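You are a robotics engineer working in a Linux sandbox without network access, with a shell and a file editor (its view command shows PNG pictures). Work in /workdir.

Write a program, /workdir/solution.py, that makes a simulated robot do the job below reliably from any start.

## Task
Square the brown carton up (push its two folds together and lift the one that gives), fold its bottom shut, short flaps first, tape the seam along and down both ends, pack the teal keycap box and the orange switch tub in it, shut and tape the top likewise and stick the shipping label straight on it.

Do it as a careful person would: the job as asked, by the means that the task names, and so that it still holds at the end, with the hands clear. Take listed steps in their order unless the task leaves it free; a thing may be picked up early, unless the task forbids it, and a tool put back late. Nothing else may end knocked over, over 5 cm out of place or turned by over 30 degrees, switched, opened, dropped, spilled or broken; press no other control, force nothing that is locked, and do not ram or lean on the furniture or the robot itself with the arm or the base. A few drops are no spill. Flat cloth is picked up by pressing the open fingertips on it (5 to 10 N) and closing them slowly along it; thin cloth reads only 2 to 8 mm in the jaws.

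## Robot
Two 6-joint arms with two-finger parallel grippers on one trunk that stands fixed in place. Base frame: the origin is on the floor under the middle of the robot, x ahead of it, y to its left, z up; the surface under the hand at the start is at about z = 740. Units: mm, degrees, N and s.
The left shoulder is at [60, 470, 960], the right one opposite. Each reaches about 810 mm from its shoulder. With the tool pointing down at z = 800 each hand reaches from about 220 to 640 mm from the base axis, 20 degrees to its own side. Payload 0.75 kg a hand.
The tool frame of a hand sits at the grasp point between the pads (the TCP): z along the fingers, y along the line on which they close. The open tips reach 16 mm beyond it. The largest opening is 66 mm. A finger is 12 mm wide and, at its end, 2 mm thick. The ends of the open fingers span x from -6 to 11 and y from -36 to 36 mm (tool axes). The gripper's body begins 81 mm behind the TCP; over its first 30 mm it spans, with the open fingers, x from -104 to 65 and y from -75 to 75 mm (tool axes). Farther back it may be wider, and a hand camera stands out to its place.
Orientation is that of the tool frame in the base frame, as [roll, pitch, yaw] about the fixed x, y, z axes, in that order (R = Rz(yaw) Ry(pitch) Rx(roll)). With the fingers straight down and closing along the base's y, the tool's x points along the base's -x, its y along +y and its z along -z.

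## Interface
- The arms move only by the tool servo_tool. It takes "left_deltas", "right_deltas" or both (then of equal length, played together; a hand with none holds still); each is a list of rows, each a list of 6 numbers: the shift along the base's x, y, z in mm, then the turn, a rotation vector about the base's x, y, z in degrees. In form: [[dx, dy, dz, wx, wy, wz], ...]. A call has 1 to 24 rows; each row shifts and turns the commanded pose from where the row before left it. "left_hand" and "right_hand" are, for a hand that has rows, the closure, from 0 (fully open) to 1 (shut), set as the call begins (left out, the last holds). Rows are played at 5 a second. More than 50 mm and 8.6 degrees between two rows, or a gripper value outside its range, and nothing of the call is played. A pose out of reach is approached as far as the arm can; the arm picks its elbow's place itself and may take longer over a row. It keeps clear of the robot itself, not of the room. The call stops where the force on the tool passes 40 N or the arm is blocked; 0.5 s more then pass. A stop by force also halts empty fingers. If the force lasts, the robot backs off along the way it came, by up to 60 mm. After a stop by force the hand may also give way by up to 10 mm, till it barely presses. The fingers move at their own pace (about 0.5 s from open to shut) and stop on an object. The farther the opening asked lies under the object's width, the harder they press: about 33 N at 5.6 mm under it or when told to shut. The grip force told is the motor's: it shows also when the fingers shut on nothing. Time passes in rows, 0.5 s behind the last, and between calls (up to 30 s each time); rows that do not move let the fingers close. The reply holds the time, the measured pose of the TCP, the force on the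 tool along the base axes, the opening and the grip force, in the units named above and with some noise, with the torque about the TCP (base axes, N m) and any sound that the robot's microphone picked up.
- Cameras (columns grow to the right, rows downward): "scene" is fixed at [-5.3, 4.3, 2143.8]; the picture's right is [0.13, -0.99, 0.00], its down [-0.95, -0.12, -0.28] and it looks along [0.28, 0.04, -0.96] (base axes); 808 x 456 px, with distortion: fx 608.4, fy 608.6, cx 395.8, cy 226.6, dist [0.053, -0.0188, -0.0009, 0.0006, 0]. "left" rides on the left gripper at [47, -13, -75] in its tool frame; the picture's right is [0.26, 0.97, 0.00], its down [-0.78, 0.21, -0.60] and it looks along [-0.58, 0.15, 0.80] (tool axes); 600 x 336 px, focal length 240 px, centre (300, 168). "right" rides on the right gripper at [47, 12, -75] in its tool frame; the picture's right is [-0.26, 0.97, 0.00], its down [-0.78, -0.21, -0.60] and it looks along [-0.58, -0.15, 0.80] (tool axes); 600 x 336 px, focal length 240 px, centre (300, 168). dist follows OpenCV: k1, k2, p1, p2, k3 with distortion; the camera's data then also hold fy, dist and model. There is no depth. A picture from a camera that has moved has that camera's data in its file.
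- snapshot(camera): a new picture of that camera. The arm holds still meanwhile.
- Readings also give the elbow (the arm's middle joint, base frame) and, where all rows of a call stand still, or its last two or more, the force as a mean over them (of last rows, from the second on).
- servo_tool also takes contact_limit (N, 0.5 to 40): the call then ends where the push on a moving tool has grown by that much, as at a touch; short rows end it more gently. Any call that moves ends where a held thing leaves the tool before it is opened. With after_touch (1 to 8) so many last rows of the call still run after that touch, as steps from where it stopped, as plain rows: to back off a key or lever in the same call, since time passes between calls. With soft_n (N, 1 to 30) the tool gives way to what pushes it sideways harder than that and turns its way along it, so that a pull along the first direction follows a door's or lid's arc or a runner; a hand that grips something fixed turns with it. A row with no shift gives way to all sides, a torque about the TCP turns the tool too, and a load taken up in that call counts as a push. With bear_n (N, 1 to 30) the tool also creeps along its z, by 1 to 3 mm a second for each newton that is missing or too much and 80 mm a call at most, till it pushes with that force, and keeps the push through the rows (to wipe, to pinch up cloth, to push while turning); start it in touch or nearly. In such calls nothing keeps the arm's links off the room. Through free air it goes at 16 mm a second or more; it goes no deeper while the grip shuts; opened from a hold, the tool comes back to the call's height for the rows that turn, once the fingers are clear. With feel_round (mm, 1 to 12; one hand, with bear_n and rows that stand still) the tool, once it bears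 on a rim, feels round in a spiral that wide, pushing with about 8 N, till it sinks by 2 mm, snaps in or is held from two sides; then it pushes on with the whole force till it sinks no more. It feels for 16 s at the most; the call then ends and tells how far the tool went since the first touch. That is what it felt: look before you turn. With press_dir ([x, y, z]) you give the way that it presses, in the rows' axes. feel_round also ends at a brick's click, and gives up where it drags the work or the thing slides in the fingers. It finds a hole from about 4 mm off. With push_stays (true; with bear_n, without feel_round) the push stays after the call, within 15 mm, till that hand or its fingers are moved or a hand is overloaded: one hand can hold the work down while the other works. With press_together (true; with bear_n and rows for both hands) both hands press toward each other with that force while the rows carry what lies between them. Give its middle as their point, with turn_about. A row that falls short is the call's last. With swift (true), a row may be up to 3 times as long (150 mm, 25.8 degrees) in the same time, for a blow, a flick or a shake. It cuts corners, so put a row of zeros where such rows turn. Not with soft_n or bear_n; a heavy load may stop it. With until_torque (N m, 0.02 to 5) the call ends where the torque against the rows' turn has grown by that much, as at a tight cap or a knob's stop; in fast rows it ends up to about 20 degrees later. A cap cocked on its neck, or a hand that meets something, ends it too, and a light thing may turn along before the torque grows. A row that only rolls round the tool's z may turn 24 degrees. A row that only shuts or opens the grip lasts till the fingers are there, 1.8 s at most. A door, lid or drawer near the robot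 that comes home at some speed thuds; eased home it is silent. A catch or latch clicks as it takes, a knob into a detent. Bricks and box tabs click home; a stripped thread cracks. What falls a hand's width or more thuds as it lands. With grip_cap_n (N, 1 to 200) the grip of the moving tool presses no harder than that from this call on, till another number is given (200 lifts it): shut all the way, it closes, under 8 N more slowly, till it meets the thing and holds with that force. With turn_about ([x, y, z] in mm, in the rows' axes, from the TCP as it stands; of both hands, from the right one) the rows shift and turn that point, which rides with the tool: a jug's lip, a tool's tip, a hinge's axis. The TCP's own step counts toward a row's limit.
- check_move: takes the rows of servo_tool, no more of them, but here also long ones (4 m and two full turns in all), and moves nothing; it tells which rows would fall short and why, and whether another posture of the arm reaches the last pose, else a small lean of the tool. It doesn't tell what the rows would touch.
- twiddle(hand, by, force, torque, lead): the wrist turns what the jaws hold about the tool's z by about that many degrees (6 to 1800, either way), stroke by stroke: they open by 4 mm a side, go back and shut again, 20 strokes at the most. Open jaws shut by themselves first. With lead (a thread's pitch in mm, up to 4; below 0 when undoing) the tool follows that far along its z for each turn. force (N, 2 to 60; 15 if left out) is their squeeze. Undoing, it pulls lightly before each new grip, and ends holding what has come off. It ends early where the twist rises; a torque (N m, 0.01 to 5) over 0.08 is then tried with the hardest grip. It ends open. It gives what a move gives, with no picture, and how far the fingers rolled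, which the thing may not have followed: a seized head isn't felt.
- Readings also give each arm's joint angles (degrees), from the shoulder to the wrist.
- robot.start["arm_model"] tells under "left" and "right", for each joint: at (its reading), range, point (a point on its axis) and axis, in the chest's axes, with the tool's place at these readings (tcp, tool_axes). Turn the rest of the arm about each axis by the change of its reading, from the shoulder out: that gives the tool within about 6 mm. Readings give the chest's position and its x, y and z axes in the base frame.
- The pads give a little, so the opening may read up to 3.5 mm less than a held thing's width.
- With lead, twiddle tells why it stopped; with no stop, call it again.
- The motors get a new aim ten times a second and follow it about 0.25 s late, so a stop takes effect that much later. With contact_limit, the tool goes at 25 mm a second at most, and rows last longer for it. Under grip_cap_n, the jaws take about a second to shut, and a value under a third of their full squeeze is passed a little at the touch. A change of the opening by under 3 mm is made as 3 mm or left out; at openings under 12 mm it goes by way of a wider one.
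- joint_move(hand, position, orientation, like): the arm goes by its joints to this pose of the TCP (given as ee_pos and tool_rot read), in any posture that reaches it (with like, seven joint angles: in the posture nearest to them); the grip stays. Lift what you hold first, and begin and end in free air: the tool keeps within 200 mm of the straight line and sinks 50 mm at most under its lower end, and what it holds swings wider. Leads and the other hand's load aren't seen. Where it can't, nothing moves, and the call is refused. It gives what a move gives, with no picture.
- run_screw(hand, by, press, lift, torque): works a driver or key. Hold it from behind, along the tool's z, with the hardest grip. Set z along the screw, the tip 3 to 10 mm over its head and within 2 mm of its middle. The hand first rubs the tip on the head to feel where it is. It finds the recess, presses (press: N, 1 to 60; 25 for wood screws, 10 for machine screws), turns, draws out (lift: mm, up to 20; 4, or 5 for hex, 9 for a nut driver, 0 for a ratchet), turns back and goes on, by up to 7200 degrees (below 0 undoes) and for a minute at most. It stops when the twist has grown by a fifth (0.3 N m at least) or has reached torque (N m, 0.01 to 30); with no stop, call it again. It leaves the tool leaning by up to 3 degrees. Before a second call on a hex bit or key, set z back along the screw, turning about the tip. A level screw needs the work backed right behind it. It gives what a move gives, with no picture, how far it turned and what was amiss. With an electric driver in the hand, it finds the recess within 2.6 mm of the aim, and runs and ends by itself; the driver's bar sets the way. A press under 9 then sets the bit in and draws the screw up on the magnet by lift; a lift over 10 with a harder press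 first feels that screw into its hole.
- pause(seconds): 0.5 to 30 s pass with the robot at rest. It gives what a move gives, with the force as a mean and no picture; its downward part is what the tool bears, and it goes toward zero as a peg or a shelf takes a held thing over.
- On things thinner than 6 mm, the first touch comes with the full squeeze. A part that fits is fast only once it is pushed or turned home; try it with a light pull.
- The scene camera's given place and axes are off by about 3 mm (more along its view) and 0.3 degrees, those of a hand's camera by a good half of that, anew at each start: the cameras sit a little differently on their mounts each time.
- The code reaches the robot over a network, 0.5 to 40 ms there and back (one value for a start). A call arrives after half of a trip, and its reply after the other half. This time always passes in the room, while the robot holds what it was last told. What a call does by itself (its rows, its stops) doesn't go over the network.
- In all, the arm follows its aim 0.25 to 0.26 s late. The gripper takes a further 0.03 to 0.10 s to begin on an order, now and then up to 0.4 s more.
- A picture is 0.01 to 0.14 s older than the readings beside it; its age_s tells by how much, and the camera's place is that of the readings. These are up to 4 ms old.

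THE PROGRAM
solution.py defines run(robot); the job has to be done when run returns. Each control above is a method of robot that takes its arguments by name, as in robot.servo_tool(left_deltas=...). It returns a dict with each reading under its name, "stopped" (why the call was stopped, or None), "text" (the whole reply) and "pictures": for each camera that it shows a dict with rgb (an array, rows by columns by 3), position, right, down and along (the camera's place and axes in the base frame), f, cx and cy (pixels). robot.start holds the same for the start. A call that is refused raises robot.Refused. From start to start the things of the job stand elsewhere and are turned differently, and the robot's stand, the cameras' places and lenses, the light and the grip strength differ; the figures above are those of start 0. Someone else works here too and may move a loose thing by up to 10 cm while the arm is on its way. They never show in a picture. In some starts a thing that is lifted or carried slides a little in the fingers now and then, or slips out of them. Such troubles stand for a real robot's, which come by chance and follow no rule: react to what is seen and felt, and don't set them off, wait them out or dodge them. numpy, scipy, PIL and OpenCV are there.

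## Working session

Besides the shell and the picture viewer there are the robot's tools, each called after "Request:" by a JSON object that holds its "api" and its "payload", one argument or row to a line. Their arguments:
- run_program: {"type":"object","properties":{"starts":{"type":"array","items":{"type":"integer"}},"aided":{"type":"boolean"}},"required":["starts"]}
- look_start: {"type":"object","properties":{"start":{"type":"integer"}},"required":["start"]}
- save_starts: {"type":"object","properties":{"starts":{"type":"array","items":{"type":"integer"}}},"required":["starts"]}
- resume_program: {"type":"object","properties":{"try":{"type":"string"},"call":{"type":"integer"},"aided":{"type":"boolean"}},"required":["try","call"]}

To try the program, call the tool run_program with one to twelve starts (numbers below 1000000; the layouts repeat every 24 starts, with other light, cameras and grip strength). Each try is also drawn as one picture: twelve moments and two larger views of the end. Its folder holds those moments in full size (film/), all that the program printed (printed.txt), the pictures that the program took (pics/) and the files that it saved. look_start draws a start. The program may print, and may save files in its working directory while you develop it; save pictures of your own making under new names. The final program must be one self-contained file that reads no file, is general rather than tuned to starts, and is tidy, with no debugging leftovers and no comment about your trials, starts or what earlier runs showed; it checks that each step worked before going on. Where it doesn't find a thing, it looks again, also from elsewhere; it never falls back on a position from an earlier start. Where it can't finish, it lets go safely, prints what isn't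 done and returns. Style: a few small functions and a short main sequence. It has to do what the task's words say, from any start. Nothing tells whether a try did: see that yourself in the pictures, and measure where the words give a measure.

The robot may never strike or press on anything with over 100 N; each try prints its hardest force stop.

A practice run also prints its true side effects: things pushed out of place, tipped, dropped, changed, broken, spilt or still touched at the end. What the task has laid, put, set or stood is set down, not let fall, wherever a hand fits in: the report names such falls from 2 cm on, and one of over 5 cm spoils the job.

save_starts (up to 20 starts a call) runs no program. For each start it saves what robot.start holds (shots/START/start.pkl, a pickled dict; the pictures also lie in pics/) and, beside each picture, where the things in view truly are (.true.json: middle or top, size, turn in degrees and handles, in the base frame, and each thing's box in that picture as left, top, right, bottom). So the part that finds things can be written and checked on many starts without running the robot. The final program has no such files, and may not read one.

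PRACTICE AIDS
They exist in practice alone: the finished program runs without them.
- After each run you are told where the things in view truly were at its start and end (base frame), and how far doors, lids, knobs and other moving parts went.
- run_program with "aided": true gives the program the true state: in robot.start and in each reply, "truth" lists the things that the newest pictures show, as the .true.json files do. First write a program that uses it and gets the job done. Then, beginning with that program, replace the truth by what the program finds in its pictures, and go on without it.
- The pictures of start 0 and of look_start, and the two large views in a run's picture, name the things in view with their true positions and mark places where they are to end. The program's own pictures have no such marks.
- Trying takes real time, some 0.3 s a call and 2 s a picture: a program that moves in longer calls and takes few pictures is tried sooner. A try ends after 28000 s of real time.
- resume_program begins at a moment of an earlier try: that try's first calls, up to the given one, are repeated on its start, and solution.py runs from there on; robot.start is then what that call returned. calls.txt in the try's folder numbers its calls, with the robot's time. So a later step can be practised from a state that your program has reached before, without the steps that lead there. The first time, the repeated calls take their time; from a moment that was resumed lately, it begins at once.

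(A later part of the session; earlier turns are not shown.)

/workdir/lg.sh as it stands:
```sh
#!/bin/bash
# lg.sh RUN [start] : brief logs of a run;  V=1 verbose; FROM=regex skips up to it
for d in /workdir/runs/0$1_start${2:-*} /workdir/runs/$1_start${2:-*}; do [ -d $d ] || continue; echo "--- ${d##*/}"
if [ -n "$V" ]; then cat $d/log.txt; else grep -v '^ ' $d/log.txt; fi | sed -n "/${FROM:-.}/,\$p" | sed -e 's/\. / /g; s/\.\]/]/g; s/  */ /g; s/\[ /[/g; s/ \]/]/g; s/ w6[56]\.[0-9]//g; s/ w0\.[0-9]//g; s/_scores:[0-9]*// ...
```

```bash
cd /workdir; cat s2/e_see.py
```

```text
# ---------------------------------------------------------------- fitting shapes to the edges in pictures

DIRECTIONS = 12


def edges(view):
    """For each direction in the picture, how clearly an edge runs that way at each pixel (0 to 127)."""
    lab = cv2.cvtColor(cv2.GaussianBlur(view.rgb.astype(np.float32) / 255, (0, 0), 0.8), cv2.COLOR_RGB2Lab)
    dx, dy = cv2.Sobel(lab, -1, 1, 0), cv2.Sobel(lab, -1, 0, 1)
    found = []
    for angle in np.arange(DIRECTIONS) * 180 / DIRECTIONS:
        line = np.zeros((9, 9), np.float32)
        for along in np.arange(-4, 4.1, 0.5):
            line[round(4 + along * sin(angle)), round(4 + along * cos(angle))] += 1 / 17
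        across = cv2.filter2D(cv2.addWeighted(dy, cos(angle), dx, -sin(angle), 0), -1, line)
        found.append(np.sqrt(cv2.transform(across * across, np.ones((1, 3)))))
    grain, free = float(np.median([layer[::3, ::3] for layer in found])), cv2.erode(view.free, np.ones((3, 3), np.uint8))
    clear = (np.maximum(layer - found[i - DIRECTIONS // 2], 0) for i, layer in enumerate(found))
    return np.array([np.int8(127 * layer / (layer + 2 * grain + 3) * free + 0.5) for layer in clear])


def widened(view, pixels):
    """The view's edges, spread over some pixels, less what is usual in their neighbourhood."""
    if 0 not in view.cache:
        view.cache[0] = edges(view)
    if pixels not in view.cache:
        disc = cv2.getStructuringElement(cv2.MORPH_ELLIPSE, (pixels // 2 * 2 + 1,) * 2)
        wide = (cv2.GaussianBlur(cv2.dilate(np.float32(layer), disc), (0, 0), pixels / 2) for layer in view.cache[0])
        view.cache[pixels] = np.array([np.int8(np.rint(layer - cv2.blur(layer, (20 + 4 * pixels,) * 2)) * view.free) for layer in wide])
    return view.cache[pixels]


def behind(points, eye, panels, sizes):
    """Which points the panels hide from an eye; a panel spans y and z of its frame."""
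    hidden = np.zeros(points.shape[:-1], bool)
    for frames, (width, height) in zip(inverse(panels).swapaxes(0, 1), sizes):
        p, e = apply(frames, points), apply(frames, eye)[:, None]
        met = p + (e - p) * (p[..., :1] / (p[..., :1] - e[..., :1] + 1e-9))
        hidden |= ((p[..., 0] * e[..., 0] < 0) & (np.abs(p[..., 0]) > 2) & (np.abs(met[..., 1]) < width / 2)
                   & (np.abs(met[..., 2] - height / 2) < abs(height) / 2))
    return hidden


def support(views, dashes, panels, sizes, slack):
    """For each of several sets of dashes: how much edge lies under them, and how many of them are in sight."""
    total, seen, middles = np.zeros(len(dashes)), np.zeros(len(dashes)), dashes.mean(2)
    for view in views:
        reach = norm(middles[0].mean(0) - origin(view.pose))
        maps = widened(view, max(1, round(slack * view.focal[0] / reach)))
        a, b = np.moveaxis(view.project(dashes), 2, 0)
        x, y = np.moveaxis(np.rint((a + b) / 2).astype(int), -1, 0)
        weight = np.minimum(norm(b - a) / 8, 1) * (x >= 0) * (y >= 0) * (x < maps.shape[2]) * (y < maps.shape[1])
        if len(sizes):
            few = slice(None if len(dashes) < 100 else 1)
            weight = weight * ~behind(middles[few], origin(view.pose), panels[few], sizes)
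        x, y = x.clip(0, maps.shape[2] - 1), y.clip(0, maps.shape[1] - 1)
        way = np.rint(bearing(*np.moveaxis(b - a, -1, 0)) * DIRECTIONS / 180).astype(int) % DIRECTIONS
        total += (maps[way, y, x] * weight).sum(1) / 127
        seen += (view.free[y, x] * weight).sum(1)
    return total, seen


def fit(views, model, guess, spans, groups=((0, 1, 2),), sizes=(), doubt=lambda tries: 0):
    """The parameters near a guess under which a model's dashes lie on edges, and how well they then do (0 to 1)."""
    best, chance = np.array(guess, float), np.random.default_rng(0)
    for share, slack in ((1, 6), (.4, 4), (.2, 2), (.08, 1), (.04, 1)):
        for group in map(list, groups):
            tries = np.tile(best, (4 if share == 1 and len(group) > 1 else 1, 60 if len(group) == 1 else 300, 1))
            tries[:, 1:, group] += np.take(spans, group) * share * chance.uniform(-1, 1, tries[:, 1:, group].shape)
            total, seen = np.concatenate([support(views, *model(some), sizes, slack) for some in tries], 1)
            tries = np.concatenate(tries)
            winner = (total - doubt(tries)).argmax()
            best = tries[winner]
    return best, total[winner] / (seen[winner] + 10)


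def dashed(*lines, length=12):
    """Lines through corners, cut into dashes."""
    runs = [np.linspace(a, b, max(2, round(norm(np.subtract(b, a)) / length) + 1)) for line in lines for a, b in zip(line, line[1:])]
    return np.concatenate([np.stack([run[:-1], run[1:]], 1) for run in runs])


def placed(frames, dashes):
    return apply(frames, dashes.reshape(-1, 3)).reshape(len(frames), -1, 2, 3)


def rectangle(x0, x1, y0, y1, z):
    return vec((x0, x1, x1, x0, x0), (y0, y0, y1, y1, y0), z)


def circle(x, y, z, radius):
    angles = np.linspace(0, 360, max(13, radius // 2))
    return vec(x + radius * cos(angles), y + radius * sin(angles), z)


# ---------------------------------------------------------------- finding the things on the table

WOOD = vec(.70, .61, .47)
COLOURS = {"wood": ((33, .25, .5), (43, .38, .9)), "brown": ((27, .38, .4), (37, .52, .69)),
           "orange": ((17, .58, .5), (29.5, 1, 2)), "teal": ((150, .18, .2), (197, 1, 2)),
           "blue": ((198, .25, .2), (240, 1, 2)), "white": ((0, 0, .62), (360, .19, 2))}

# A thing has coloured patches, further edges, marks that tell its two ends apart, and boxes that enclose it.
Thing = collections.namedtuple("Thing", "colours patches lines marks boxes")
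FLAT, KEYCAPS, TUB, GUN, LABEL = "flat carton", "keycap box", "switch tub", "tape gun", "label"
THINGS = {
    FLAT: Thing(["brown"], [rectangle(-181, 181, -120, 120, 9)], [[(-181, y, 9), (181, y, 9)] for y in (-46, 46)],
                [[(x, y, 9), (x, 2.6 * y, 9)] for x in (-32, -28) for y in (-46, 46)], [((-181, -120, 0), (181, 120, 10))]),
    KEYCAPS: Thing(["teal", "white"], [rectangle(-65, 65, -25, 25, 32)], [rectangle(-65, 65, -25, 25, 0)], [],
                   [((-65, -25, 0), (65, 25, 32))]),
    TUB: Thing(["orange"], [circle(0, 0, 62, 27)], [], [], [((-25, -25, 0), (25, 25, 62))]),
    GUN: Thing(["blue"], [circle(35, 8, 55, 37), rectangle(-153, -22, -29, -8, 46)],
               [circle(35, 8, 55, 54), circle(142, -51, 55, 12)], [],
               [((-153, -32, 0), (0, -5, 46)), ((-20, -46, 0), (90, 63, 58)), ((90, -63, 0), (154, 20, 58))]),
    LABEL: Thing(["white"], [rectangle(-50, 50, -38, 38, 75)], [], [rectangle(-26, 92, -60, 60, 75)],
                 [((-26, -60, 0), (92, 60, 75)), ((-50, -38, 72), (-26, 38, 75))])}

# A gun that has fallen may stand on its roll or show its underside. Its place is then that of the handle.
GUN_UNDERSIDE = [vec((-37.5, -37.5, 70.5, 148.5, 142, 101, -37.5), (-32.5, 24.5, 24.5, -46.5, -57, -45.5, -32.5), -1),
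                 vec((-45, -153, -153, -45), (-29, -29, -8, -8), 12), circle(35, 8, 5, 54)[2:12], circle(35, 8, 4, 37)[2:8]]
ON_EDGE, EDGEWISE = "upended tape gun", pose((94, -29, 49), rot_y(-21) @ rot_x(-90))
OVERTURNED, TURNED_OVER = "overturned tape gun", pose((96, -18.5, 56), rot_x(180))
THINGS[ON_EDGE] = Thing(["blue"], [rectangle(-52, 52, -17, 17, 44)],
                        [apply(EDGEWISE, circle(35, 8, z, radius)) for z, radius in ((5, 54), (55, 54), (55, 37))], [],
                        [((-60, -17, 0), (50, 17, 60)), ((55, -30, 0), (230, 30, 150))])
THINGS[OVERTURNED] = Thing(["blue"], [rectangle(-57, 57, -10.5, 10.5, 44)], [apply(TURNED_OVER, line) for line in GUN_UNDERSIDE],
                           [], [apply(TURNED_OVER, np.array(box)) for box in THINGS[GUN].boxes])


def balance(rig, views):
    """Set each camera's gains so that the table shows in its known colour."""
    for name in {view.name for view in views}:
        table = grid((310, -400), (600, 450), TABLE, 8)
        seen = np.concatenate([view.sample(view.rgb, table).reshape(-1, 3) for view in views if view.name == name]).astype(float)
        seen = seen[seen[:, 0] > 1.08 * seen[:, 2]]
        if len(seen) > 200:
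            rig.gains[name] = WOOD / np.median(seen[seen.sum(1) >= np.median(seen.sum(1))], 0)


def merit(view, points):
    """How steeply and closely a view shows each of a grid of points, if at all."""
    rays = origin(view.pose) - points
    return view.sample(view.free, points) * view.focal[0] * unit(rays)[..., 2] ** 2 / norm(rays)


def votes(rig, views, colours, points):
    """For a grid of points, the share of the views in which they have one of some colours; NaN where none shows them."""
    coloured, seen = 0, 0
    for view in views:
        if view.name in rig.gains:
            hsv = cv2.cvtColor(np.float32(cv2.blur(view.rgb, (3, 3)) * rig.gains[view.name]), cv2.COLOR_RGB2HSV)
            mask, weight = np.any([cv2.inRange(hsv, *COLOURS[colour]) for colour in colours], 0), merit(view, points) ** 2
            coloured, seen = coloured + weight * view.sample(np.float32(mask), points), seen + weight
    return np.float32(coloured / np.where(seen > 0, seen, np.nan))


def blob(rig, views, thing, low, high, base, cell=4):
    """How well the colours of a thing match between two corners, and at what place and turn they match best."""
    size = int(max(norm(patch[:, :2]).max() for patch in thing.patches) / cell) + 5
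    points = grid(np.subtract(low, size * cell), np.add(high, size * cell), base + thing.patches[0][0, 2], cell)
    own, all_of_them = (votes(rig, views, colours, points) for colours in (thing.colours[:1], thing.colours))
    likely, spilling = np.nan_to_num((own + all_of_them) / 2, nan=0.35), np.nan_to_num(all_of_them)
    found = []
    for yaw in range(0, 360, 6):
        inside = np.zeros((2 * size + 1,) * 2, np.float32)
        cv2.fillPoly(inside, [np.int32(8 * (patch @ rot_z(-yaw)[:, :2] / cell + size)) for patch in thing.patches], 1, shift=3)
        around = cv2.dilate(inside, np.ones((9, 9))) - cv2.dilate(inside, np.ones((3, 3)))
        match = (cv2.filter2D(likely, -1, inside / inside.sum()) - cv2.filter2D(spilling, -1, around / around.sum()))[size:-size, size:-size]
        found.append((match.max(), *points[size:-size, size:-size].reshape(-1, 3)[match.argmax(), :2], yaw))
    return max(found)


def sighting(rig, views, name, low=(230, -450), high=(720, 720), base=TABLE):
    """How well a thing shows between two corners, on the table or at another height, and where it then lies."""
    thing = THINGS[name]
    match, *guess = blob(rig, views, thing, low, high, base)
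    dashes = dashed(*thing.patches, *thing.lines)
    views = sorted(views, key=lambda view: merit(view, apply(level(*guess, base), dashes)).mean())[-4:]
    fits = [fit(views, lambda p: (placed(level(*p.T, base), dashes), None), guess + vec(0, 0, end), (14, 14, 8)) for end in (0, 180)]
    best, quality = max(fits, key=lambda found: found[1])
    ends = level(*best[:2], best[2] + vec(0, 180), base)
    found = ends[support(views, placed(ends, dashed(*thing.marks)), None, (), 3)[0].argmax() if thing.marks else 0]
    find_note(rig, name, match, guess, found, quality)  # DEV
    return quality * (match > 0.37), found


def find(rig, views, name, *region):
    """Where a thing lies; None if it does not show."""
    quality, found = sighting(rig, views, name, *region)
    return found if quality > 0.14 else None


def find_furniture(rig, views):
    """The table, the robot's platform, the wall at the left and the leaflet that leans at the back."""
    points = grid((150, -500), (800, 900), TABLE, 4)
    bare, xs, ys = np.nan_to_num(votes(rig, views, ["wood", "brown"], points)), points[0, :, 0], points[:, 0, 1]
    rig.edge = xs[(np.percentile(bare[ys < 400], 70, axis=0) > 0.4).argmax()]
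    wall = ys[np.flatnonzero(np.percentile(bare[:, xs > rig.edge], 90, axis=1) > 0.25)[-1]]
    covered = np.percentile(bare[(ys > wall - 500) & (ys < wall - 300)], 70, axis=0) < 0.3
    back = xs[np.r_[np.flatnonzero(covered & (xs > rig.edge + 350)), -1][0]]
    log('furniture', rig.edge, wall, back)  # DEV
    rig.clutter = points[::2, ::2][cv2.blur(bare, (3, 3))[::2, ::2] < 0.35]
    rig.furniture = [block(np.eye(4), (rig.edge - 5, -900, 0), (1200, 900, TABLE)),
                     block(np.eye(4), (-300, -900, 0), (175, 900, 835)),
                     block(np.eye(4), (-300, wall + 10, 0), (1200, 1200, 2000)),
                     block(pose((back - 5, 0, TABLE), rot_y(15)), (0, wall - 700, 0), (200, wall, 290))]
    rig.furniture += [block(pose(shoulder(arm.side)), (-55, -55, -130), (55, 55, 45)) for arm in rig.arms]


def vantage(rig, arm, at, distance, tilts, ways=range(0, 360, 30), rolls=range(0, 360, 30)):
    """A pose from which an arm's camera shows a point above its fingers; a way is a bearing along which it looks."""
    tilt, way, roll = combinations(tilts, ways, rolls)
    axes = rot_z(way) @ rot_y(180 - tilt) @ rot_z(roll)
    choices = pose(at - distance * axes[..., 2], axes @ rot_x(-17)) @ inverse(arm.eye)
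    return best_poses(rig, arm, choices[:, None], [rig.carton.blocks() if rig.carton else []], OPEN)[0]


def views_from(rig, poses):
    """Pictures from the scene camera and from some hands at these poses."""
    travel(rig, poses, OPEN)
    rig.wait()
    return [View(rig)] + [View(rig, arm) for arm in poses]


def overviews(rig):
    """Pictures of all of the table that the arms reach, one after another."""
    for arm, x, y in ((rig.left, 470, 520), (rig.right, 430, -290), (rig.left, 470, 230), (rig.right, 450, -50)):
        yield views_from(rig, {arm: vantage(rig, arm, vec(x, y, TABLE), 390, (0, 15, 30))})
        park(rig, arm)


def locate(rig, name, views):
    """Find a thing again near its last place; failing that, look all over the table."""
    near, stray = origin(rig.places.get(name, np.eye(4))), 300 if name == FLAT else 140
    found = find(rig, views, name, near[:2] - stray, near[:2] + stray, near[2]) if name in rig.places else None
    if found is None:
        park(rig)
        found = find(rig, sum(overviews(rig), []), name)
    if found is None:
        raise Failed(f"the {name} is not to be seen")
    rig.places[name] = found
    return found


def survey(rig):
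    views = calibrate(rig)
    for more in itertools.islice(overviews(rig), 2):
        views += more[1:]
    balance(rig, views)
    find_furniture(rig, views)
    for name in (FLAT, KEYCAPS, TUB, GUN, LABEL):
        found = find(rig, views, name)
        rig.places[name] = locate(rig, name, views) if found is None else found
    rig.gun_home = rig.places[GUN]


# ---------------------------------------------------------------- the standing carton

FAR, LEFT, NEAR, RIGHT = range(4)
UPRIGHT, UPSIDE_DOWN = 98, 170  # the height of the upper flaps when shut; upside down it stands on open flaps
FLAP = 74


class Carton:
    """The standing carton: its place, its height, how far it is out of square and the angles of its upper flaps."""

    def __init__(self, place, top, skew=0, flaps=(0, 0, 0, 0)):
        self.top, self.skew, self.flaps = top, skew, np.array(flaps, float)
        self.frame = level(*origin(place)[:2], yaw_of(place), TABLE + top)
        self.sizes = [(157, 6 - top), (218, 3 - top)] * 2 + [(146, FLAP), (214, FLAP)] * 2

    def panels(self, x, y, yaw, skew, *flaps):
        """Frames of the walls and of the flaps, with x outward and y along the hinge."""
        across = 77 * vec(sin(skew), cos(skew), 0)
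        hinges = [pose((107, 0, -6), rot_z(-skew)), pose(across - 3 * UP, rot_z(90)),
                  pose((-107, 0, -6), rot_z(180 - skew)), pose(-across - 3 * UP, rot_z(270))]
        hinges = [level(x, y, yaw, TABLE + self.top) @ hinge for hinge in hinges]
        return np.stack(hinges + [hinge @ pose(axes=rot_y(-angle)) for hinge, angle in zip(hinges, flaps)], -3)

    def state(self):
        return np.r_[origin(self.frame)[:2], yaw_of(self.frame), self.skew, self.flaps]

    def flap(self, which, angle):
        return self.panels(*self.state())[which] @ pose(axes=rot_y(-angle))

    def blocks(self, which=range(8)):
        frames = self.panels(*self.state())
        return [block(frames[i], (-2, -self.sizes[i][0] / 2, 0), (2, self.sizes[i][0] / 2, self.sizes[i][1])) for i in which]

    def model(self, states):
        frames, dashes = self.panels(*states.T), []
        for i, (width, height) in enumerate(self.sizes):
            outline = rectangle(0, height, -width / 2, width / 2, 2 * (i < 4))[:, ::-1]
            dashes.append(placed(frames[:, i], dashed(outline[:4] if i > 3 else np.roll(outline[:4], 1, 0))))
        return np.concatenate(dashes, 1), frames

    def fitted(self, views, shift, turn, skew, flaps):
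        def doubt(states):
            angles, moved = states[:, 4:], norm(states[:, :2] - origin(self.frame)[:2]) / shift
            return (8 * (1 - np.exp(-((angles - self.flaps) / 20) ** 2)) + np.maximum(angles - 92, 0)).sum(1) + 3 * moved ** 2

        groups = [(0, 1, 2), (0, 1, 2, 3)] + [(3,), (4,), (5,), (6,), (7,)] * bool(flaps)
        state, quality = fit(views, self.model, self.state(), (shift, shift, turn, skew, *[flaps] * 4), groups, self.sizes, doubt)
        return type(self)(level(*state[:3]), self.top, state[3], state[4:]), quality

    def sought(self, views, skew=5):
        """The carton as some views show it, even if it has been moved; None if it does not fit them."""
        shift, flaps, enough = 25, 90, 0.2
        if self.flaps.min() >= 90:
            self.skew, skew, shift, flaps, enough = 0, 0, 12, 0, 0.17
        found = [self.fitted(views, shift, 10, skew, flaps)]
        if found[0][1] < enough + 0.035:
            states = self.state() + np.random.default_rng(0).uniform(-1, 1, (60, 400, 8)) * vec(190, 190, 60, 0, 0, 0, 0, 0)
            scores = np.array([support(views, self.model(some)[0], None, (), 9)[0] for some in states])
            hopeful = states.reshape(-1, 8)[np.argsort(-scores.ravel())[:60]]
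            while len(hopeful) and len(found) < 6:
                found.append(type(self)(level(*hopeful[0, :3]), self.top, self.skew, self.flaps).fitted(views, 22, 10, skew, flaps))
                hopeful = hopeful[norm(hopeful - hopeful[0]) > 25]
        carton, quality = max(found, key=lambda pair: pair[1] + 0.025 * (pair is found[0]))
        carton_note(self, carton, quality, len(views))  # DEV
        return carton if quality > enough else None


class LyingCarton(Carton):
    """The squared carton as it lies on a long wall. Its place is that of the middle of this wall."""

    def panels(self, x, y, yaw, *angles):
        frames = super().panels(0, 0, 0, *angles)
        hinge = level(x, y, yaw) @ pose((0, -47, 2), rot_x(90) @ rot_z(270))
        return (hinge @ inverse(frames[..., LEFT, :, :]))[..., None, :, :] @ frames


def views_of_carton(rig, distance=400, ways=(75, 90, 105)):
    """Pictures of the carton from above and from the sides of the hands that are empty."""
    at, arms = origin(rig.carton.frame) - 15 * UP, [arm for arm in rig.arms if not len(arm.held)]
    return views_from(rig, {arm: vantage(rig, arm, at, distance, (35, 45), np.multiply(ways, -arm.side)) for arm in arms})


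def observe(rig, skew=5):
    """Look at the carton and bring what is known of it up to date. Returns the pictures."""
    for look in ((), (440, (45, 60))):
        views = views_of_carton(rig, *look)
        found = rig.carton.sought(views, skew)
        if found:
            rig.carton = found
            return views
    raise Failed("the carton is not to be seen as it should be")
```

```bash
cd /workdir; cat s2/b_arm.py; sed -n 1,400p s2/d_cam.py | grep -n "def \|^class " ; ./lg.sh 104 47 | tail -40
```

```text
# ---------------------------------------------------------------- moving the soft arms

SAG = vec(.8, .16, .165, .6, .3, 3.2)  # degrees that a joint yields per N m
PLAY = vec(.25, .08, .32, .22, .15, .28)  # degrees that friction holds a joint back
PLAY_BY_LOAD = vec(0, .08, .055, 0, .05, 0)
OPEN = 66


def camera_pose(data):
    u, _, vt = np.linalg.svd(np.stack([data["right"], data["down"], data["along"]], 1))
    return pose(data["position"], u @ vt)


class Arm:
    """One arm: its readings, its calibration, what it holds and what it was last told."""

    def __init__(self, name, side, reply):
        self.name, self.side = name, side
        self.offsets, self.mount = np.zeros(6), np.eye(4)
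        self.trim, self.lean = np.zeros(6), np.zeros(6)
        self.push, self.adrift = np.zeros(3), False
        self.hold()
        self.read(reply)
        self.aim = self.q
        self.command = self.command_for(self.q)
        self.eye = inverse(self.reading) @ camera_pose(reply["pictures"][name])

    def hold(self, spheres=(), weight=0.0, weight_at=(0, 0, 0), push_at=(0, 0, 0)):
        """Note what the hand holds: its shape, its weight and where it pushes with it (tool frame)."""
        self.held, self.weight, self.weight_at, self.push_at = np.reshape(spheres, (-1, 4)), weight, weight_at, push_at

    def read(self, reply):
        axes = Rotation.from_euler("xyz", reply[self.name + "_tool_rot"], degrees=True).as_matrix()
        self.reading = pose(reply[self.name + "_ee_pos"], axes)
        self.q = joints(self.side, self.reading, reply[self.name + "_joint angles"][5] < 0)
        self.opening = reply[self.name + "_grip_width"]

    @property
    def pose(self):
        return forward(self.side, self.q + self.offsets)

    @property
    def posture(self):
        return self.aim + self.offsets

    @property
    def target(self):
        return forward(self.side, self.posture)

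    def joints(self, T):
        return joints(self.side, T, self.aim[4] < 0)

    def room(self, posture):
        return room(posture - self.offsets)

    def torques(self, q):
        """The torques that the arm's weight, its load and its push put on the joints."""
        elbow, wrist, T = chain(self.side, q + np.array([-np.eye(6), np.eye(6)]) / 2)
        lifting = (7.6 * elbow + 8.1 * wrist + 4.4 * origin(T) + self.weight * apply(T, self.weight_at)) @ UP
        before, after = lifting + apply(T, self.push_at) @ self.push
        return (before - after) / 1000 / np.radians(1)

    def command_for(self, q):
        """The pose to command so that the joints come to read q."""
        self.lean = np.clip(self.lean + (q - self.aim) / 0.3, -1, 1)
        self.aim, torques = q, self.torques(q)
        return forward(self.side, q - SAG * torques + (PLAY + PLAY_BY_LOAD * np.abs(torques)) * self.lean + self.trim)

    def leg(self, T, by_joints, count):
        """Evenly spaced postures on the way to the pose T."""
        if self.room(self.joints(T)) < min(0, room(self.aim) - 1):
            log(self.joints(T))  # DEV
            raise Failed(f"the {self.name} arm does not reach {origin(T).round()}")
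        shares = np.linspace(0, 1, count + 1)[:, None]
        if by_joints:
            return self.posture + (self.joints(T) - self.posture) * shares
        return self.joints(stepped(self.target, difference(self.target, T) * shares))

    def rows_needed(self, T, push, by_joints, step, turn):
        poses = forward(self.side, self.leg(T, by_joints, 6))
        parts = 6 * np.array([difference(a, b) for a, b in zip(poses, poses[1:])])
        return int(max(norm(parts[:, :3]).max() / step, norm(parts[:, 3:]).max() / turn, norm(push - self.push) / 4) + .99)

    def commands(self, T, push, by_joints, count):
        found = []
        for q, self.push in zip(self.leg(T, by_joints, count)[1:], np.linspace(self.push, push, count + 1)[1:]):
            found.append(self.command_for(q - self.offsets))
        return found


class Rig:
    """Both arms, and what is known of the table. All poses given to it are true poses."""

    def __init__(self, robot):
        self.robot = robot
        self.left, self.right = self.arms = Arm("left", 1, robot.start), Arm("right", -1, robot.start)
        self.scene_mount, self.gains = np.eye(4), {}
        self.edge, self.furniture, self.clutter, self.places, self.carton = None, [], None, {}, None
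        self.heard, self.gun_home, self.gun_grasp, self.label_hold = "", None, None, None

    def other(self, arm):
        return self.right if arm is self.left else self.left

    def ask(self, control, **arguments):
        try:
            reply = getattr(self.robot, control)(**arguments)
        except self.robot.Refused as refusal:
            raise Failed(f"the robot refused a move: {refusal}")
        for arm in self.arms:
            arm.read(reply)
        self.heard += reply["text"].partition("heard:")[2].partition("\n")[0]
        note(self, reply, arguments)  # DEV
        return reply

    def wait(self, seconds=0.5):
        self.ask("pause", seconds=seconds)

    def play(self, commands, grips=None, batch=24, **options):
        """Send lists of commanded poses, one pose a row."""
        hands = {arm.name + "_hand": 1 - opening / OPEN for arm, opening in (grips or {}).items()}
        for first in range(0, len(next(iter(commands.values()))), batch):
            rows = {arm: rows_between([arm.command] + poses[first:first + batch]) for arm, poses in commands.items()}
            reply = self.ask("servo_tool", **{arm.name + "_deltas": rows[arm].tolist() for arm in rows}, **hands, **options)
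            if reply["stopped"] or "out of reach" in reply["text"]:
                for arm in rows:
                    arm.command, arm.aim, arm.push, arm.adrift = arm.reading, arm.q, np.zeros(3), True
                    if f"({arm.name} hand): the held thing left" in (reply["stopped"] or ""):
                        arm.hold()
                why = reply["stopped"] or reply["text"].partition("as far as the arm can: ")[2]
                raise Failed(f"a move fell short: {why.split(';')[0].split(' (the')[0]}")
            for arm in rows:
                for row in rows[arm]:
                    arm.command = stepped(arm.command, row)

    def follow(self, paths, step=25.0, turn=5.0, by_joints=False, **options):
        """Lead the arms through their lists of poses, in straight lines or by their joints.

        A pose may come paired with the force that the tool is to exert there."""
        commands = {arm: [] for arm in paths}
        before = {arm: (arm.aim, arm.push) for arm in paths}
        try:
            for goals in zip(*paths.values()):
                goals = {arm: goal if isinstance(goal, tuple) else (goal, np.zeros(3)) for arm, goal in zip(paths, goals)}
                count = max(1, *(arm.rows_needed(*goal, by_joints, step, turn) for arm, goal in goals.items()))
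                for arm, goal in goals.items():
                    commands[arm] += arm.commands(*goal, by_joints, count)
        except Failed:
            for arm in paths:
                arm.aim, arm.push = before[arm]
            raise
        self.play(commands, **options)

    def move(self, targets, **options):
        self.follow({arm: [goal] for arm, goal in targets.items()}, **options)

    def grip(self, openings):
        self.play({arm: [arm.command] for arm in openings}, openings)

    def settle(self, *arms):
        """In free air, trim the commands until the tools are at their targets."""
        for _ in range(3):
            off = [arm for arm in arms if norm(difference(arm.pose, arm.target) * [1, 1, 1, 1.5, 1.5, 1.5]) > 1.2]
            for arm in off:
                error = np.where(np.abs(arm.aim - arm.q) > 0.08, arm.aim - arm.q, 0)
                arm.lean, arm.trim = np.where(error, np.sign(error), arm.lean), np.clip(arm.trim + error, -1.2, 1.2)
            if off:
                self.play({arm: [arm.command_for(arm.aim)] for arm in off})

    def jump(self, arm, posture):
        """Have the robot itself go to a nearby posture. This passes a straight wrist, and finds the command again after a stop."""
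        aim, command = arm.aim, arm.command_for(posture - arm.offsets)
        arm.aim = aim
        self.ask("joint_move", hand=arm.name, position=origin(command).tolist(), like=np.insert(posture, 2, 0).tolist(),
                 orientation=Rotation.from_matrix(command[:3, :3]).as_euler("xyz", True).tolist())
        arm.aim, arm.command, arm.adrift = posture - arm.offsets, command, False


def rows_between(poses):
    rows = np.array([difference(a, b) for a, b in zip(poses, poses[1:])])
    return np.round(rows / np.maximum(1, np.maximum(norm(rows[:, :3]) / 49.5, norm(rows[:, 3:]) / 8.5))[:, None], 3)
5:class View:
8:    def __init__(self, rig, arm=None):
19:    def place(self, offsets, mount):
26:    def free_of_arms(self, rig):
42:    def project(self, points):
51:    def rays(self, pixels):
57:    def sample(self, image, points):
62:def grid(low, high, height, cell):
74:def features(view):
92:def matches(views):
108:def meeting(poses, i, j, rays_i, rays_j):
120:def soft(errors, scale):
125:def adjust(views):
130:    def split(x):
134:    def meet(x):
138:    def errors(x, scale, levels, printed):
161:def park(rig, *arms):
165:def calibrate(rig):
TROUBLE set_aside the switch tub is not to be seen #245 [('carry', 1219), ('locate', 940)]
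find switch tub m0.35 q0.00 [293 -132] -5 err [227.8 166.9] 0.0
find switch tub m0.35 q0.04 [393 683] 145 err [1031.5 -6.2] 0.0
TROUBLE set_aside the switch tub is not to be seen #275 [('carry', 1219), ('locate', 940)]
find switch tub m0.35 q0.00 [293 -132] -5 err [227.8 166.9] 0.0
find switch tub m0.35 q0.02 [358 685] -11 err [1036.5 27.8] 0.0
TROUBLE set_aside the switch tub is not to be seen #305 [('carry', 1219), ('locate', 940)]
find switch tub m0.35 q0.00 [293 -132] -5 err [227.8 166.9] 0.0
find switch tub m0.35 q0.01 [383 697] -24 err [1046.3 2.3] 0.0
TROUBLE set_aside the switch tub is not to be seen #335 [('carry', 1219), ('locate', 940)]
TROUBLE clear_table the switch tub is not to be seen #339 [('carry', 1219), ('locate', 940)]
find keycap box m0.63 q0.28 [373 -339] -178 err [1.6 0.2] 0.1
find switch tub m0.35 q0.00 [293 -132] -5 err [227.8 166.9] 0.0
find switch tub m0.35 q0.02 [359 689] -11 err [1040.4 26.6] 0.0
TROUBLE set_aside the switch tub is not to be seen #388 [('carry', 1219), ('locate', 940)]
find switch tub m0.35 q0.00 [293 -132] -5 err [227.8 166.9] 0.0
find switch tub m0.35 q0.02 [382 683] -17 err [1032.1 4.5] 0.0
TROUBLE set_aside the switch tub is not to be seen #418 [('carry', 1219), ('locate', 940)]
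find switch tub m0.35 q0.00 [293 -132] -5 err [227.8 166.9] 0.0
find switch tub m0.35 q0.01 [352 690] -11 err [1041.9 33.1] 0.0
TROUBLE set_aside the switch tub is not to be seen #448 [('carry', 1219), ('locate', 940)]
find switch tub m0.35 q0.00 [293 -132] -5 err [227.8 166.9] 0.0
find switch tub m0.35 q0.02 [357 686] -11 err [1037.7 28.9] 0.0
TROUBLE set_aside the switch tub is not to be seen #478 [('carry', 1219), ('locate', 940)]
TROUBLE clear_table the switch tub is not to be seen #482 [('carry', 1219), ('locate', 940)]
find keycap box m0.65 q0.27 [369 -338] -179 err [0.7 0.4] 0.1
find switch tub m0.35 q0.00 [293 -132] -5 err [227.8 166.9] 0.0
find switch tub m0.35 q0.03 [389 684] -12 err [1033.3 -2.6] 0.0
TROUBLE set_aside the switch tub is not to be seen #530 [('carry', 1219), ('locate', 940)]
find switch tub m0.35 q0.00 [293 -132] -5 err [227.8 166.9] 0.0
find switch tub m0.35 q0.02 [355 687] -11 err [1039.2 30.4] 0.0
TROUBLE set_aside the switch tub is not to be seen #560 [('carry', 1219), ('locate', 940)]
find switch tub m0.35 q0.00 [293 -132] -5 err [227.8 166.9] 0.0
find switch tub m0.35 q0.00 [362 706] -5 err [1056.7 22.7] 0.0
TROUBLE set_aside the switch tub is not to be seen #590 [('carry', 1219), ('locate', 940)]
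find switch tub m0.35 q0.00 [293 -132] -5 err [227.8 166.9] 0.0
find switch tub m0.35 q0.02 [364 695] -11 err [1045.7 21.3] 0.0
TROUBLE set_aside the switch tub is not to be seen #620 [('carry', 1219), ('locate', 940)]
TROUBLE clear_table the switch tub is not to be seen #624 [('carry', 1219), ('locate', 940)]
TROUBLE run the switch tub is not to be seen #628 [('carry', 1219), ('locate', 940)]
```

```bash
cd /workdir; for s in 45 27 29; do echo "=== $s"; ./lg.sh 104 $s | grep -n -B3 -A3 "TROUBLE" | cut -c1-170; done
```

```text
=== 45
9-find keycap box m0.74 q0.30 [302 -190] -113 err [-1.5 -2.2] 0.1
10-MOVED teal keycap box ([306.0, -192.0, 756.0], 71) [306.0, -237.0, 756.0] #74 take_hold:1166 [array([5, 641, 288], dtype=int32), array([-1, 3, 57], dtype=int32)]
11-MOVED teal keycap box ([306.0, -237.0, 756.0], 74) [306.0, -278.0, 756.0] #75 take_hold:1167 [array([5, 686, 288], dtype=int32), array([-2, 49, 60], dtype=int32)]
12:TROUBLE set_aside the keycap box is not in the fingers #77 [('take_hold', 1172), ('check_grip', 1162)]
13-find keycap box m0.58 q0.26 [302 -276] -115 err [-1.6 -2.7] -2.5
14-find keycap box m0.75 q0.32 [302 -277] -113 err [-0.5 -2.3] -0.2
15-find switch tub m0.80 q0.37 [567 58] 163 err [1.4 -0.5] 0.0
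--
47-carton #344 P63 q0.28 [380 39 50 0 90 90 90 90] 
48-route lower_gun:1899 l 4 -9
49-route lower_gun:1899 l 4 -9
50:TROUBLE put_gun_back the left arm finds no clear way #359 [('put_gun_back', 1959), ('lower_gun', 1899)]
51-find tape gun m0.69 q0.42 [432 503] 19 err [0.6 1.9] -0.5
52-find upended tape gun m0.65 q0.10 [342 443] 40
53-find overturned tape gun m0.86 q0.24 [364 458] -158
54:TROUBLE tape_seam a move fell short: row 1 (row 1: the arm would meet the other arm #376 [('tape_near_end', 2068), ('press_wall', 2045)]
55-carton #386 P68 q0.34 [381 8 53 3 88 49 85 54] 
56-site taping [380 35] 48 [18, 14] score 9 here -1001
57-carton #397 P71 q0.33 [379 36 47 0 83 51 82 52] 
=== 27
58-carton #429 P74 q0.29 [375 52 26 1 -1 -40 0 -41] 
59-find keycap box m0.80 q0.33 [372 -338] -89 err [0.1 1.2] 0.5
60-MOVED teal keycap box ([370.0, -337.0, 756.0], 431) [342.0, -295.0, 756.0] #434 take_hold:1166 [array([-24, 557, 332], dtype=int32), array([4, 0, 57], dtype=int32)]
61:TROUBLE fill a move fell short: stopped in row 5 (right hand): the force on the tool passed its limit at 40 #438 [('carry', 1221), ('take_hold', 1168)]
62-carton #449 P79 q0.29 [374 53 25 0 0 -39 0 -42] 
63-site folding [374 50] 26 [15] score 10 here 9
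64-find keycap box m0.75 q0.28 [333 -282] -89 err [-0.8 -1.1] 0.8
--
90-find tape gun m0.74 q0.41 [454 530] 16 err [-0.8 1] 0.2
91-find upended tape gun m0.57 q0.10 [383 496] 17
92-find overturned tape gun m0.83 q0.25 [383 489] -163
93:TROUBLE tape_seam the tape gun runs off the seam #666 [('tape_seam', 2137), ('run_tape', 2097)]
94-carton #676 P123 q0.30 [394 37 44 -1 88 92 85 92] 
95-site taping [394 37.2] 44 [17, 17] score 9 here 9
96-find tape gun m0.74 q0.41 [454 530] 17 err [-0.7 1.7] 0.4
=== 29
9-find keycap box m0.66 q0.29 [340 -67] -40 err [0 0.5] 1.4
10-find switch tub m0.78 q0.33 [361 66] -20 err [1.1 1.4] 0.0
11-MOVED orange switch tub ([363.0, 65.0, 771.0], 91) [305.0, 77.0, 771.0] #94 take_hold:1166 [array([-51, 382, 275], dtype=int32), array([-1, 0, 62], dtype=int32)]
12:TROUBLE set_aside a finger came down on the switch tub #98 [('carry', 1221), ('take_hold', 1170)]
13-find switch tub m0.79 q0.35 [308 80] -15 err [-1.2 2.2] 0.0
14-find switch tub m0.78 q0.27 [307 81] -4 err [-0.4 1.8] 0.0
15-== clear_table call 131 t 177 cpu 21 grip 26.4 MB 311
```

```bash
cd /workdir; ./lg.sh 104 47 | head -30 | cut -c1-190; ls runs | tail -14; cat lg.sh; cat lc.sh; cat s2/z_dev.py | sed -n 1,400p | grep -n "^def "
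```

```text
--- 104_start47
furniture 250.0 696.0 738.0
find flat carton m0.83 q0.25 [532 237] -98 err [-2.1 -1.8] 0.8
find keycap box m0.62 q0.32 [346 -166] -14 err [4.2 0.8] -0.4
find switch tub m0.76 q0.42 [433 6] -25 err [-1 0] 0.0
find tape gun m0.74 q0.37 [481 550] 8 err [2.2 1.7] 0.5
find label m0.90 q0.46 [620 -40] 1 err [3.3 0.5] -0.6 gauge [2.4 -1.1 0.2] res [3.2 1.4 2.4 2.1 1]
== survey call 69 t 109 cpu 19 grip 0.2 MB 317
find keycap box m0.64 q0.25 [346 -166] -14 err [1.1 -0.3] -0.9
find switch tub m0.75 q0.25 [433 7] -10 err [0.6 1.5] 0.0
TROUBLE set_aside a move fell short: stopped in row 3 (right hand): the held thing left the tool #103 [('carry', 1230), ('set_down', 1196)]
find switch tub m0.35 q0.00 [293 -132] -5 err [227.8 166.9] 0.0
find switch tub m0.35 q0.02 [358 689] 169 err [1040.6 27.3] 0.0
TROUBLE set_aside the switch tub is not to be seen #133 [('carry', 1219), ('locate', 940)]
find switch tub m0.35 q0.00 [293 -132] -5 err [227.8 166.9] 0.0
find switch tub m0.35 q0.01 [358 685] -11 err [1036.5 27.8] 0.0
TROUBLE set_aside the switch tub is not to be seen #163 [('carry', 1219), ('locate', 940)]
find switch tub m0.35 q0.00 [293 -132] -5 err [227.8 166.9] 0.0
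find switch tub m0.35 q0.04 [392 680] -13 err [1028.7 -5.1] 0.0
TROUBLE set_aside the switch tub is not to be seen #193 [('carry', 1219), ('locate', 940)]
TROUBLE clear_table the switch tub is not to be seen #197 [('carry', 1219), ('locate', 940)]
find keycap box m0.62 q0.24 [373 -336] -1 err [1.4 -0.1] -1.4
find switch tub m0.35 q0.00 [293 -132] -5 err [227.8 166.9] 0.0
find switch tub m0.35 q0.04 [359 689] -11 err [1040.1 26.3] 0.0
TROUBLE set_aside the switch tub is not to be seen #245 [('carry', 1219), ('locate', 940)]
find switch tub m0.35 q0.00 [293 -132] -5 err [227.8 166.9] 0.0
find switch tub m0.35 q0.04 [393 683] 145 err [1031.5 -6.2] 0.0
TROUBLE set_aside the switch tub is not to be seen #275 [('carry', 1219), ('locate', 940)]
find switch tub m0.35 q0.00 [293 -132] -5 err [227.8 166.9] 0.0
find switch tub m0.35 q0.02 [358 685] -11 err [1036.5 27.8] 0.0
103_start22
103_start23
104_start24
104_start26
104_start27
104_start29
104_start37
104_start41
104_start42
104_start43
104_start44
104_start45
104_start46
104_start47
#!/bin/bash
# lg.sh RUN [start] : brief logs of a run;  V=1 verbose; FROM=regex skips up to it
for d in /workdir/runs/0$1_start${2:-*} /workdir/runs/$1_start${2:-*}; do [ -d $d ] || continue; echo "--- ${d##*/}"
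if [ -n "$V" ]; then cat $d/log.txt; else grep -v '^ ' $d/log.txt; fi | sed -n "/${FROM:-.}/,\$p" | sed -e 's/\. / /g; s/\.\]/]/g; s/  */ /g; s/\[ /[/g; s/ \]/]/g; s/ w6[56]\.[0-9]//g; s/ w0\.[0-9]//g; s/_scores:[0-9]*//; s/ margins//; s/== STAGE/==/' | cut -c1-${W:-200}; done
#!/bin/bash
# lc.sh RUN START FROM TO : calls of a run
V=1 ./lg.sh $1 $2 | awk -v a=$3 -v b=$4 '{if (match($0,/#[0-9]+/)) n=substr($0,RSTART+1,RLENGTH-1)+0; if (n>=a && n<=b) print}' | grep -v 'PIC\|^ plan \|^ route\|MOVED\| observe:' | sed -E 's/ ([a-z]{1,4})[a-z_]*:([0-9]+)/ \1\2/' | cut -c1-${W:-150}
6:def log(*a):
9:def where():
13:def tstate():
17:def note(rig, r, args):
31:def keep(rig, v):
35:def plan_note(arm, scores): log(' ' * int(scores.max() > 3) + 'plan', where(), arm.name[0], round(scores.max()))
36:def route_note(arm, way, margin):
38:def site_note(sites, score, needs):
40:def trouble_note(step, trouble): log('TROUBLE', step.__name__, str(trouble)[:95], '#%d' % D.calls, [(f.name, f.lineno) for f in traceback.extract_tb(trouble.__traceback__) if f.name not in SKIP][-2:])
41:def true_place(T, name):
45:def find_note(rig, name, match, guess, found, quality):
57:def true_state(K, guess, gauge):
77:def carton_note(old, c, quality, n):
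86:def true_slip(rig, t):
91:def gun_note(rig, grasp, quality):
95:def tape_note(rig, grasp, want):
110:def stage(rig, name, **extra):
116:def restore(rig, d):
121:def run(robot):
```

```bash
cd /workdir; V=1 ./lg.sh 104 45 | sed -n '/== fold_flaps/,/== tape_seam/p' | cut -c1-170 | head -90
```

```text
== fold_flaps call 295 t 434 cpu 43 grip 26.5 MB 309
site taping [380 35] 48 [18, 14] score 9 here -1006
 #296 slide_shut:1555 l[436 172 974] e[-1 0 0] F[1 -2 3] C356,125,-161 bbf=46 bw=91 fbf=52 lbf=88 rbf=87 rw=88
 #297 slide_shut:1555 r[316 -70 972] e[-2 0 -2] F[0 1 2] C356,125,-161 bbf=46 bw=91 fbf=52 lbf=88 rbf=87 rw=88
 #298 slide_shut:1556 l[433 159 895] e[-1 0 0] F[-6 3 0] r[318 -57 893] e[-2 -2 -1] F[-2 -5 0] C356,125,-161 bbf=46 bw=91 fbf=52 lbf=88 rbf=87 rw=88
 #299 slide_shut:1557 l[382 148 894] e[2 1 0] F[6 -2 -1] r[374 -74 894] e[-4 3 0] F[-7 -6 0] C326,92,-135 bbf=46 bw=90 fbf=50 lbf=87 rbf=86 rw=89
 #300 slide_shut:1558 l[372 169 972] e[0 0 -2] F[0 0 -4] r[388 -99 974] e[0 1 0] F[0 0 -4] C322,91,-133 bbf=46 bw=90 fbf=50 lbf=87 rbf=86 rw=89
 plan views_of_carton:1036 l 19
 plan views_of_carton:1036 r 19
 #301 views_of_carton:1036 l[351 204 1156] e[-2 0 -1] F[-5 2 -4] C322,91,-133 bbf=46 bw=90 fbf=50 lbf=87 rbf=86 rw=89
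 #302 views_of_carton:1036 r[341 -174 1120] e[-1 1 -2] F[5 4 2] C322,91,-133 bbf=46 bw=90 fbf=50 lbf=87 rbf=86 rw=89
 #303 views_of_carton:1036 C322,91,-133 bbf=46 bw=90 fbf=50 lbf=87 rbf=86 rw=89
 #304 PIC 52 scene
 #305 PIC 53 left
 #306 PIC 54 right
carton #306 P52 q0.35 [377 38 46 0 90 51 83 48] 
site taping [380 35] 48 [18, 14] score 9 here 9
 #307 park:677 r[274 -569 1003] e[-3 2 -2] F[4 -2 2] C322,91,-133 bbf=46 bw=90 fbf=50 lbf=87 lw=89 rbf=86 rw=89
 plan overviews:928 l 19
 #308 overviews:928 l[333 530 1008] e[0 1 -2] F[6 1 2] C322,91,-133 
 #309 overviews:928 C322,91,-133 
 #310 PIC 55 scene
 #311 PIC 56 left
find tape gun m0.69 q0.42 [425 496] 15 err [0.1 1.3] 0.7
find upended tape gun m0.67 q0.11 [342 431] 6
find overturned tape gun m0.84 q0.23 [353 457] -163
can rise 4.0 [84 83 74 57 43 33 22 34 53 77 92 92 97 107 122 99]
 #312 raise_gun:1884 l[431 483 889] e[0 1 1] F[-6 1 0] C322,91,-133 fbf=50 lbf=87 lw=89
 #313 raise_gun:1884 C322,91,-133 fbf=50 lbf=87 lw=89
 #314 PIC 57 scene
 #315 PIC 58 left
find tape gun m0.69 q0.43 [426 496] 15 err [0.9 1.5] 0.6
 #316 take_hold:1166 l[395 471 809] e[1 1 0] F[0 0 2] w50.0 C322,91,-133 fbf=50 lbf=87 lw=89
 #317 take_hold:1167 l[393 470 808] e[-1 0 -1] F[-6 0 1] w50.0 C322,91,-133 fbf=50 lbf=87 lw=89
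 #318 take_hold:1167 l[394 469 808] e[0 0 0] F[-4 0 0] w50.0 C322,91,-133 fbf=50 lbf=87 lw=89
 #319 take_hold:1168 l[391 470 763] e[-2 0 -1] F[0 1 2] w50.0 C322,91,-133 fbf=50 lbf=87 lw=89
 #320 take_hold:1171 l[391 469 763] e[-2 0 -1] F[0 0 4] w22.2 C322,91,-133 fbf=50 lbf=87 lw=89
 #321 raise_gun:1889 l[453 488 889] e[0 -1 0] F[-7 -1 -2] w22.6 slip[1 -4 -1] C322,91,-133 fbf=50 lbf=87 lw=89
 #322 raise_gun:1890 l[453 488 890] e[0 -1 1] F[-5 -1 -2] w21.8 slip[0 -4 -1] C322,91,-133 fbf=50 lbf=87 lw=89
 #323 raise_gun:1891 l[437 440 907] e[39 20 -66] F[7 0 -2] w21.8 slip[-1 -4 -1] C322,91,-133 bbf=46 fbf=50 lbf=87 lw=89
 #324 raise_gun:1891 l[402 413 923] e[5 -7 -50] F[7 0 0] w21.8 slip[-1 -4 -1] C322,91,-133 bbf=46 fbf=50 lbf=87 lw=89 rbf=86
 #325 raise_gun:1891 l[396 418 971] e[-1 -2 -2] F[0 -1 -9] w21.8 slip[3 -4 -1] C322,91,-133 bbf=46 fbf=50 lbf=87 lw=89 rbf=86
 route measure_gun:1982 l 4 16
 #326 measure_gun:1982 l[183 -43 1124] e[-2 2 -4] F[0 11 -8] w21.8 slip[3 -4 -2] C322,91,-133 bbf=46 bw=90 fbf=50 lbf=87 rbf=86 rw=89
 plan measure_gun:1985 r 17
 #327 measure_gun:1985 r[295 -137 1126] e[-4 1 -2] F[-7 -4 -3] slip[3 -3 -2] C322,91,-133 bbf=46 bw=90 fbf=50 lbf=87 lw=89 rbf=86 rw=89
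 #328 measure_gun:1985 slip[3 -3 -2] C322,91,-133 bbf=46 bw=90 fbf=50 lbf=87 lw=89 rbf=86 rw=89
 #329 PIC 59 scene
 #330 PIC 60 right
 plan measure_gun:1985 r 19
 route measure_gun:1985 r 4 16
 #331 measure_gun:1985 r[145 -178 1162] e[-1 0 1] F[2 3 3] slip[3 -3 -2] C322,91,-133 bbf=46 bw=90 fbf=50 lbf=87 lw=89 rbf=86 rw=89
 #332 measure_gun:1985 slip[3 -3 -2] C322,91,-133 bbf=46 bw=90 fbf=50 lbf=87 lw=89 rbf=86 rw=89
 #333 PIC 61 scene
 #334 PIC 62 right
gun q0.46 [-4.8 2.9 -5.9 -1.2 -3.4 0.6] true [2.7 -3.3 -1.9] roller err [1.2 -5.2 0.8]
 plan hold_flaps:1996 r 16
 route hold_flaps:1997 r 4 11
 #335 hold_flaps:1997 r[409 64 989] e[1 -1 1] F[-6 -8 -1] slip[3 -4 -2] C322,91,-133 bbf=46 fbf=50 lbf=87 lw=89 rbf=86 rw=89
 #336 hold_flaps:1998 r[409 64 979] e[1 -1 1] F[0 0 4] slip[3 -4 -2] C322,91,-133 bbf=46 fbf=50 lbf=87 lw=89 rbf=86 rw=89
 #337 hold_flaps:1999 r[409 64 976] e[1 -1 -2] F[1 1 3] slip[3 -4 -2] C322,91,-133 bbf=46 fbf=50 lbf=87 lw=89 rbf=86 rw=89
 #338 hold_flaps:1999 r[409 65 980] e[1 0 2] F[-6 -8 -1] slip[3 -4 -2] C322,91,-133 bbf=46 fbf=50 lbf=87 lw=89 rbf=86 rw=89
 #339 hold_flaps:1999 r[408 65 976] e[0 0 -2] F[2 1 2] slip[3 -4 -2] C322,91,-133 bbf=46 fbf=50 lbf=87 lw=89 rbf=86 rw=89
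 #340 hold_flaps:2000 r[409 67 945] e[-2 3 6] F[-6 -7 2] slip[3 -3 -2] C324,89,-130 bbf=68 fbf=68 lbf=88 lw=89 rbf=88 rw=89
 #341 hold_flaps:2001 r[408 68 923] e[-4 3 1] F[3 2 21] w59.9 slip[3 -3 -2] C326,88,-130 bbf=90 fbf=90 lbf=90 lw=89 rbf=90 rw=89
 #342 PIC 63 scene
 #343 PIC 64 right
 #344 PIC 65 left
carton #344 P63 q0.28 [380 39 50 0 90 90 90 90] 
 #345 tape_near_end:2063 l[265 -117 1113] e[0 -1 -4] F[-3 15 -10] w21.8 slip[3 -3 -2] bbf=90 bw=90 fbf=90 rbf=90 rw=89
 roller (-140, 20, -4, 0, 0.0, '') [-139 3 16] -5 T[-144 -2 17]-4 w21.8
 #346 tape_near_end:2064 l[271 -108 1047] e[-1 0 -7] F[2 -18 0] w21.8 slip[3 -3 -2] bbf=90 bw=90 fbf=90 rbf=90 rw=89
 roller (-130, -44, -4, 0, 0.0, '') [-129 4 -50] -5 T[-135 0 -49]-4 w21.8
 #347 press_wall:2045 l[294 -89 1051] e[10 5 -6] F[2 -15 -2] w21.8 slip[3 -3 -2] bbf=90 bw=90 fbf=90 rbf=90 rw=89
 roller (-128, -44, 1, 0, 4.0, '') [-112 -1 -49] -1 T[-118 -7 -47]0 w21.8
 #348 press_wall:2045 l[295 -82 1053] e[0 1 -4] F[0 -16 -1] w21.8 slip[3 -3 -2] bbf=90 bw=90 fbf=90 rbf=90 rw=89
 roller (-112, -44, 1, 0, 4.0, '') [-109 3 -47] 0 T[-117 -2 -46]2 w21.8
 #349 press_wall:2045 l[295 -81 1053] e[-1 0 -4] F[0 -16 -1] w21.8 slip[3 -3 -2] bbf=90 bw=90 fbf=90 rbf=90 rw=89
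 roller (-110, -44, 1, 0, 4.0, '') [-108 3 -48] 0 T[-117 -3 -47]2 w21.8
 #350 press_wall:2045 l[295 -81 1053] e[-1 0 -4] F[0 -14 -3] w21.8 slip[4 -3 -2] bbf=90 bw=90 fbf=90 rbf=90 rw=89
 roller (-110, -44, 1, 0, 4.0, '') [-108 3 -47] 0 T[-117 -3 -47]2 w21.8
 #351 press_wall:2045 l[297 -79 1074] e[1 2 -2] F[-4 1 -8] w21.8 slip[3 -3 -2] bbf=90 bw=90 fbf=90 rbf=90 rw=89
 roller (-110, -26, 1, 0, 4.0, '') [-106 3 -27] 0 T[-117 -3 -27]3 w21.8
 #352 press_wall:2045 l[298 -79 1056] e[2 2 -1] F[0 -15 -1] w22.2 slip[4 -3 -2] bbf=90 bw=90 fbf=90 rbf=90 rw=89
 roller (-110, -44, 1, 0, 5.0, '') [-113 2 -46] 3 T[-116 -6 -45]3 w22.2
 #353 press_wall:2045 l[299 -80 1071] e[5 2 -4] F[-6 10 -9] w22.6 slip[5 -3 -2] ['heard: rip'] bbf=90 bw=90 fbf=90 rbf=90 rw=89
 roller (-113, -26, 1, 0, 5.0, ' rip') [-113 1 -31] 2 T[-118 -9 -31]4 w22.6
 #354 press_wall:2045 l[298 -82 1056] e[4 1 -1] F[-1 -4 0] w22.9 slip[5 -3 -2] ['heard: rip'] bbf=90 bw=90 fbf=90 rbf=90 rw=89
 roller (-113, -44, 1, 0, 5.5, ' rip') [-113 -0 -46] 2 T[-117 -12 -45]3 w22.9
 #355 press_wall:2045 l[298 -82 1056] e[4 1 -17] F[-3 -1 -3] w22.9 slip[5 -3 -2] bbf=90 bw=90 fbf=90 rbf=90 rw=89
```

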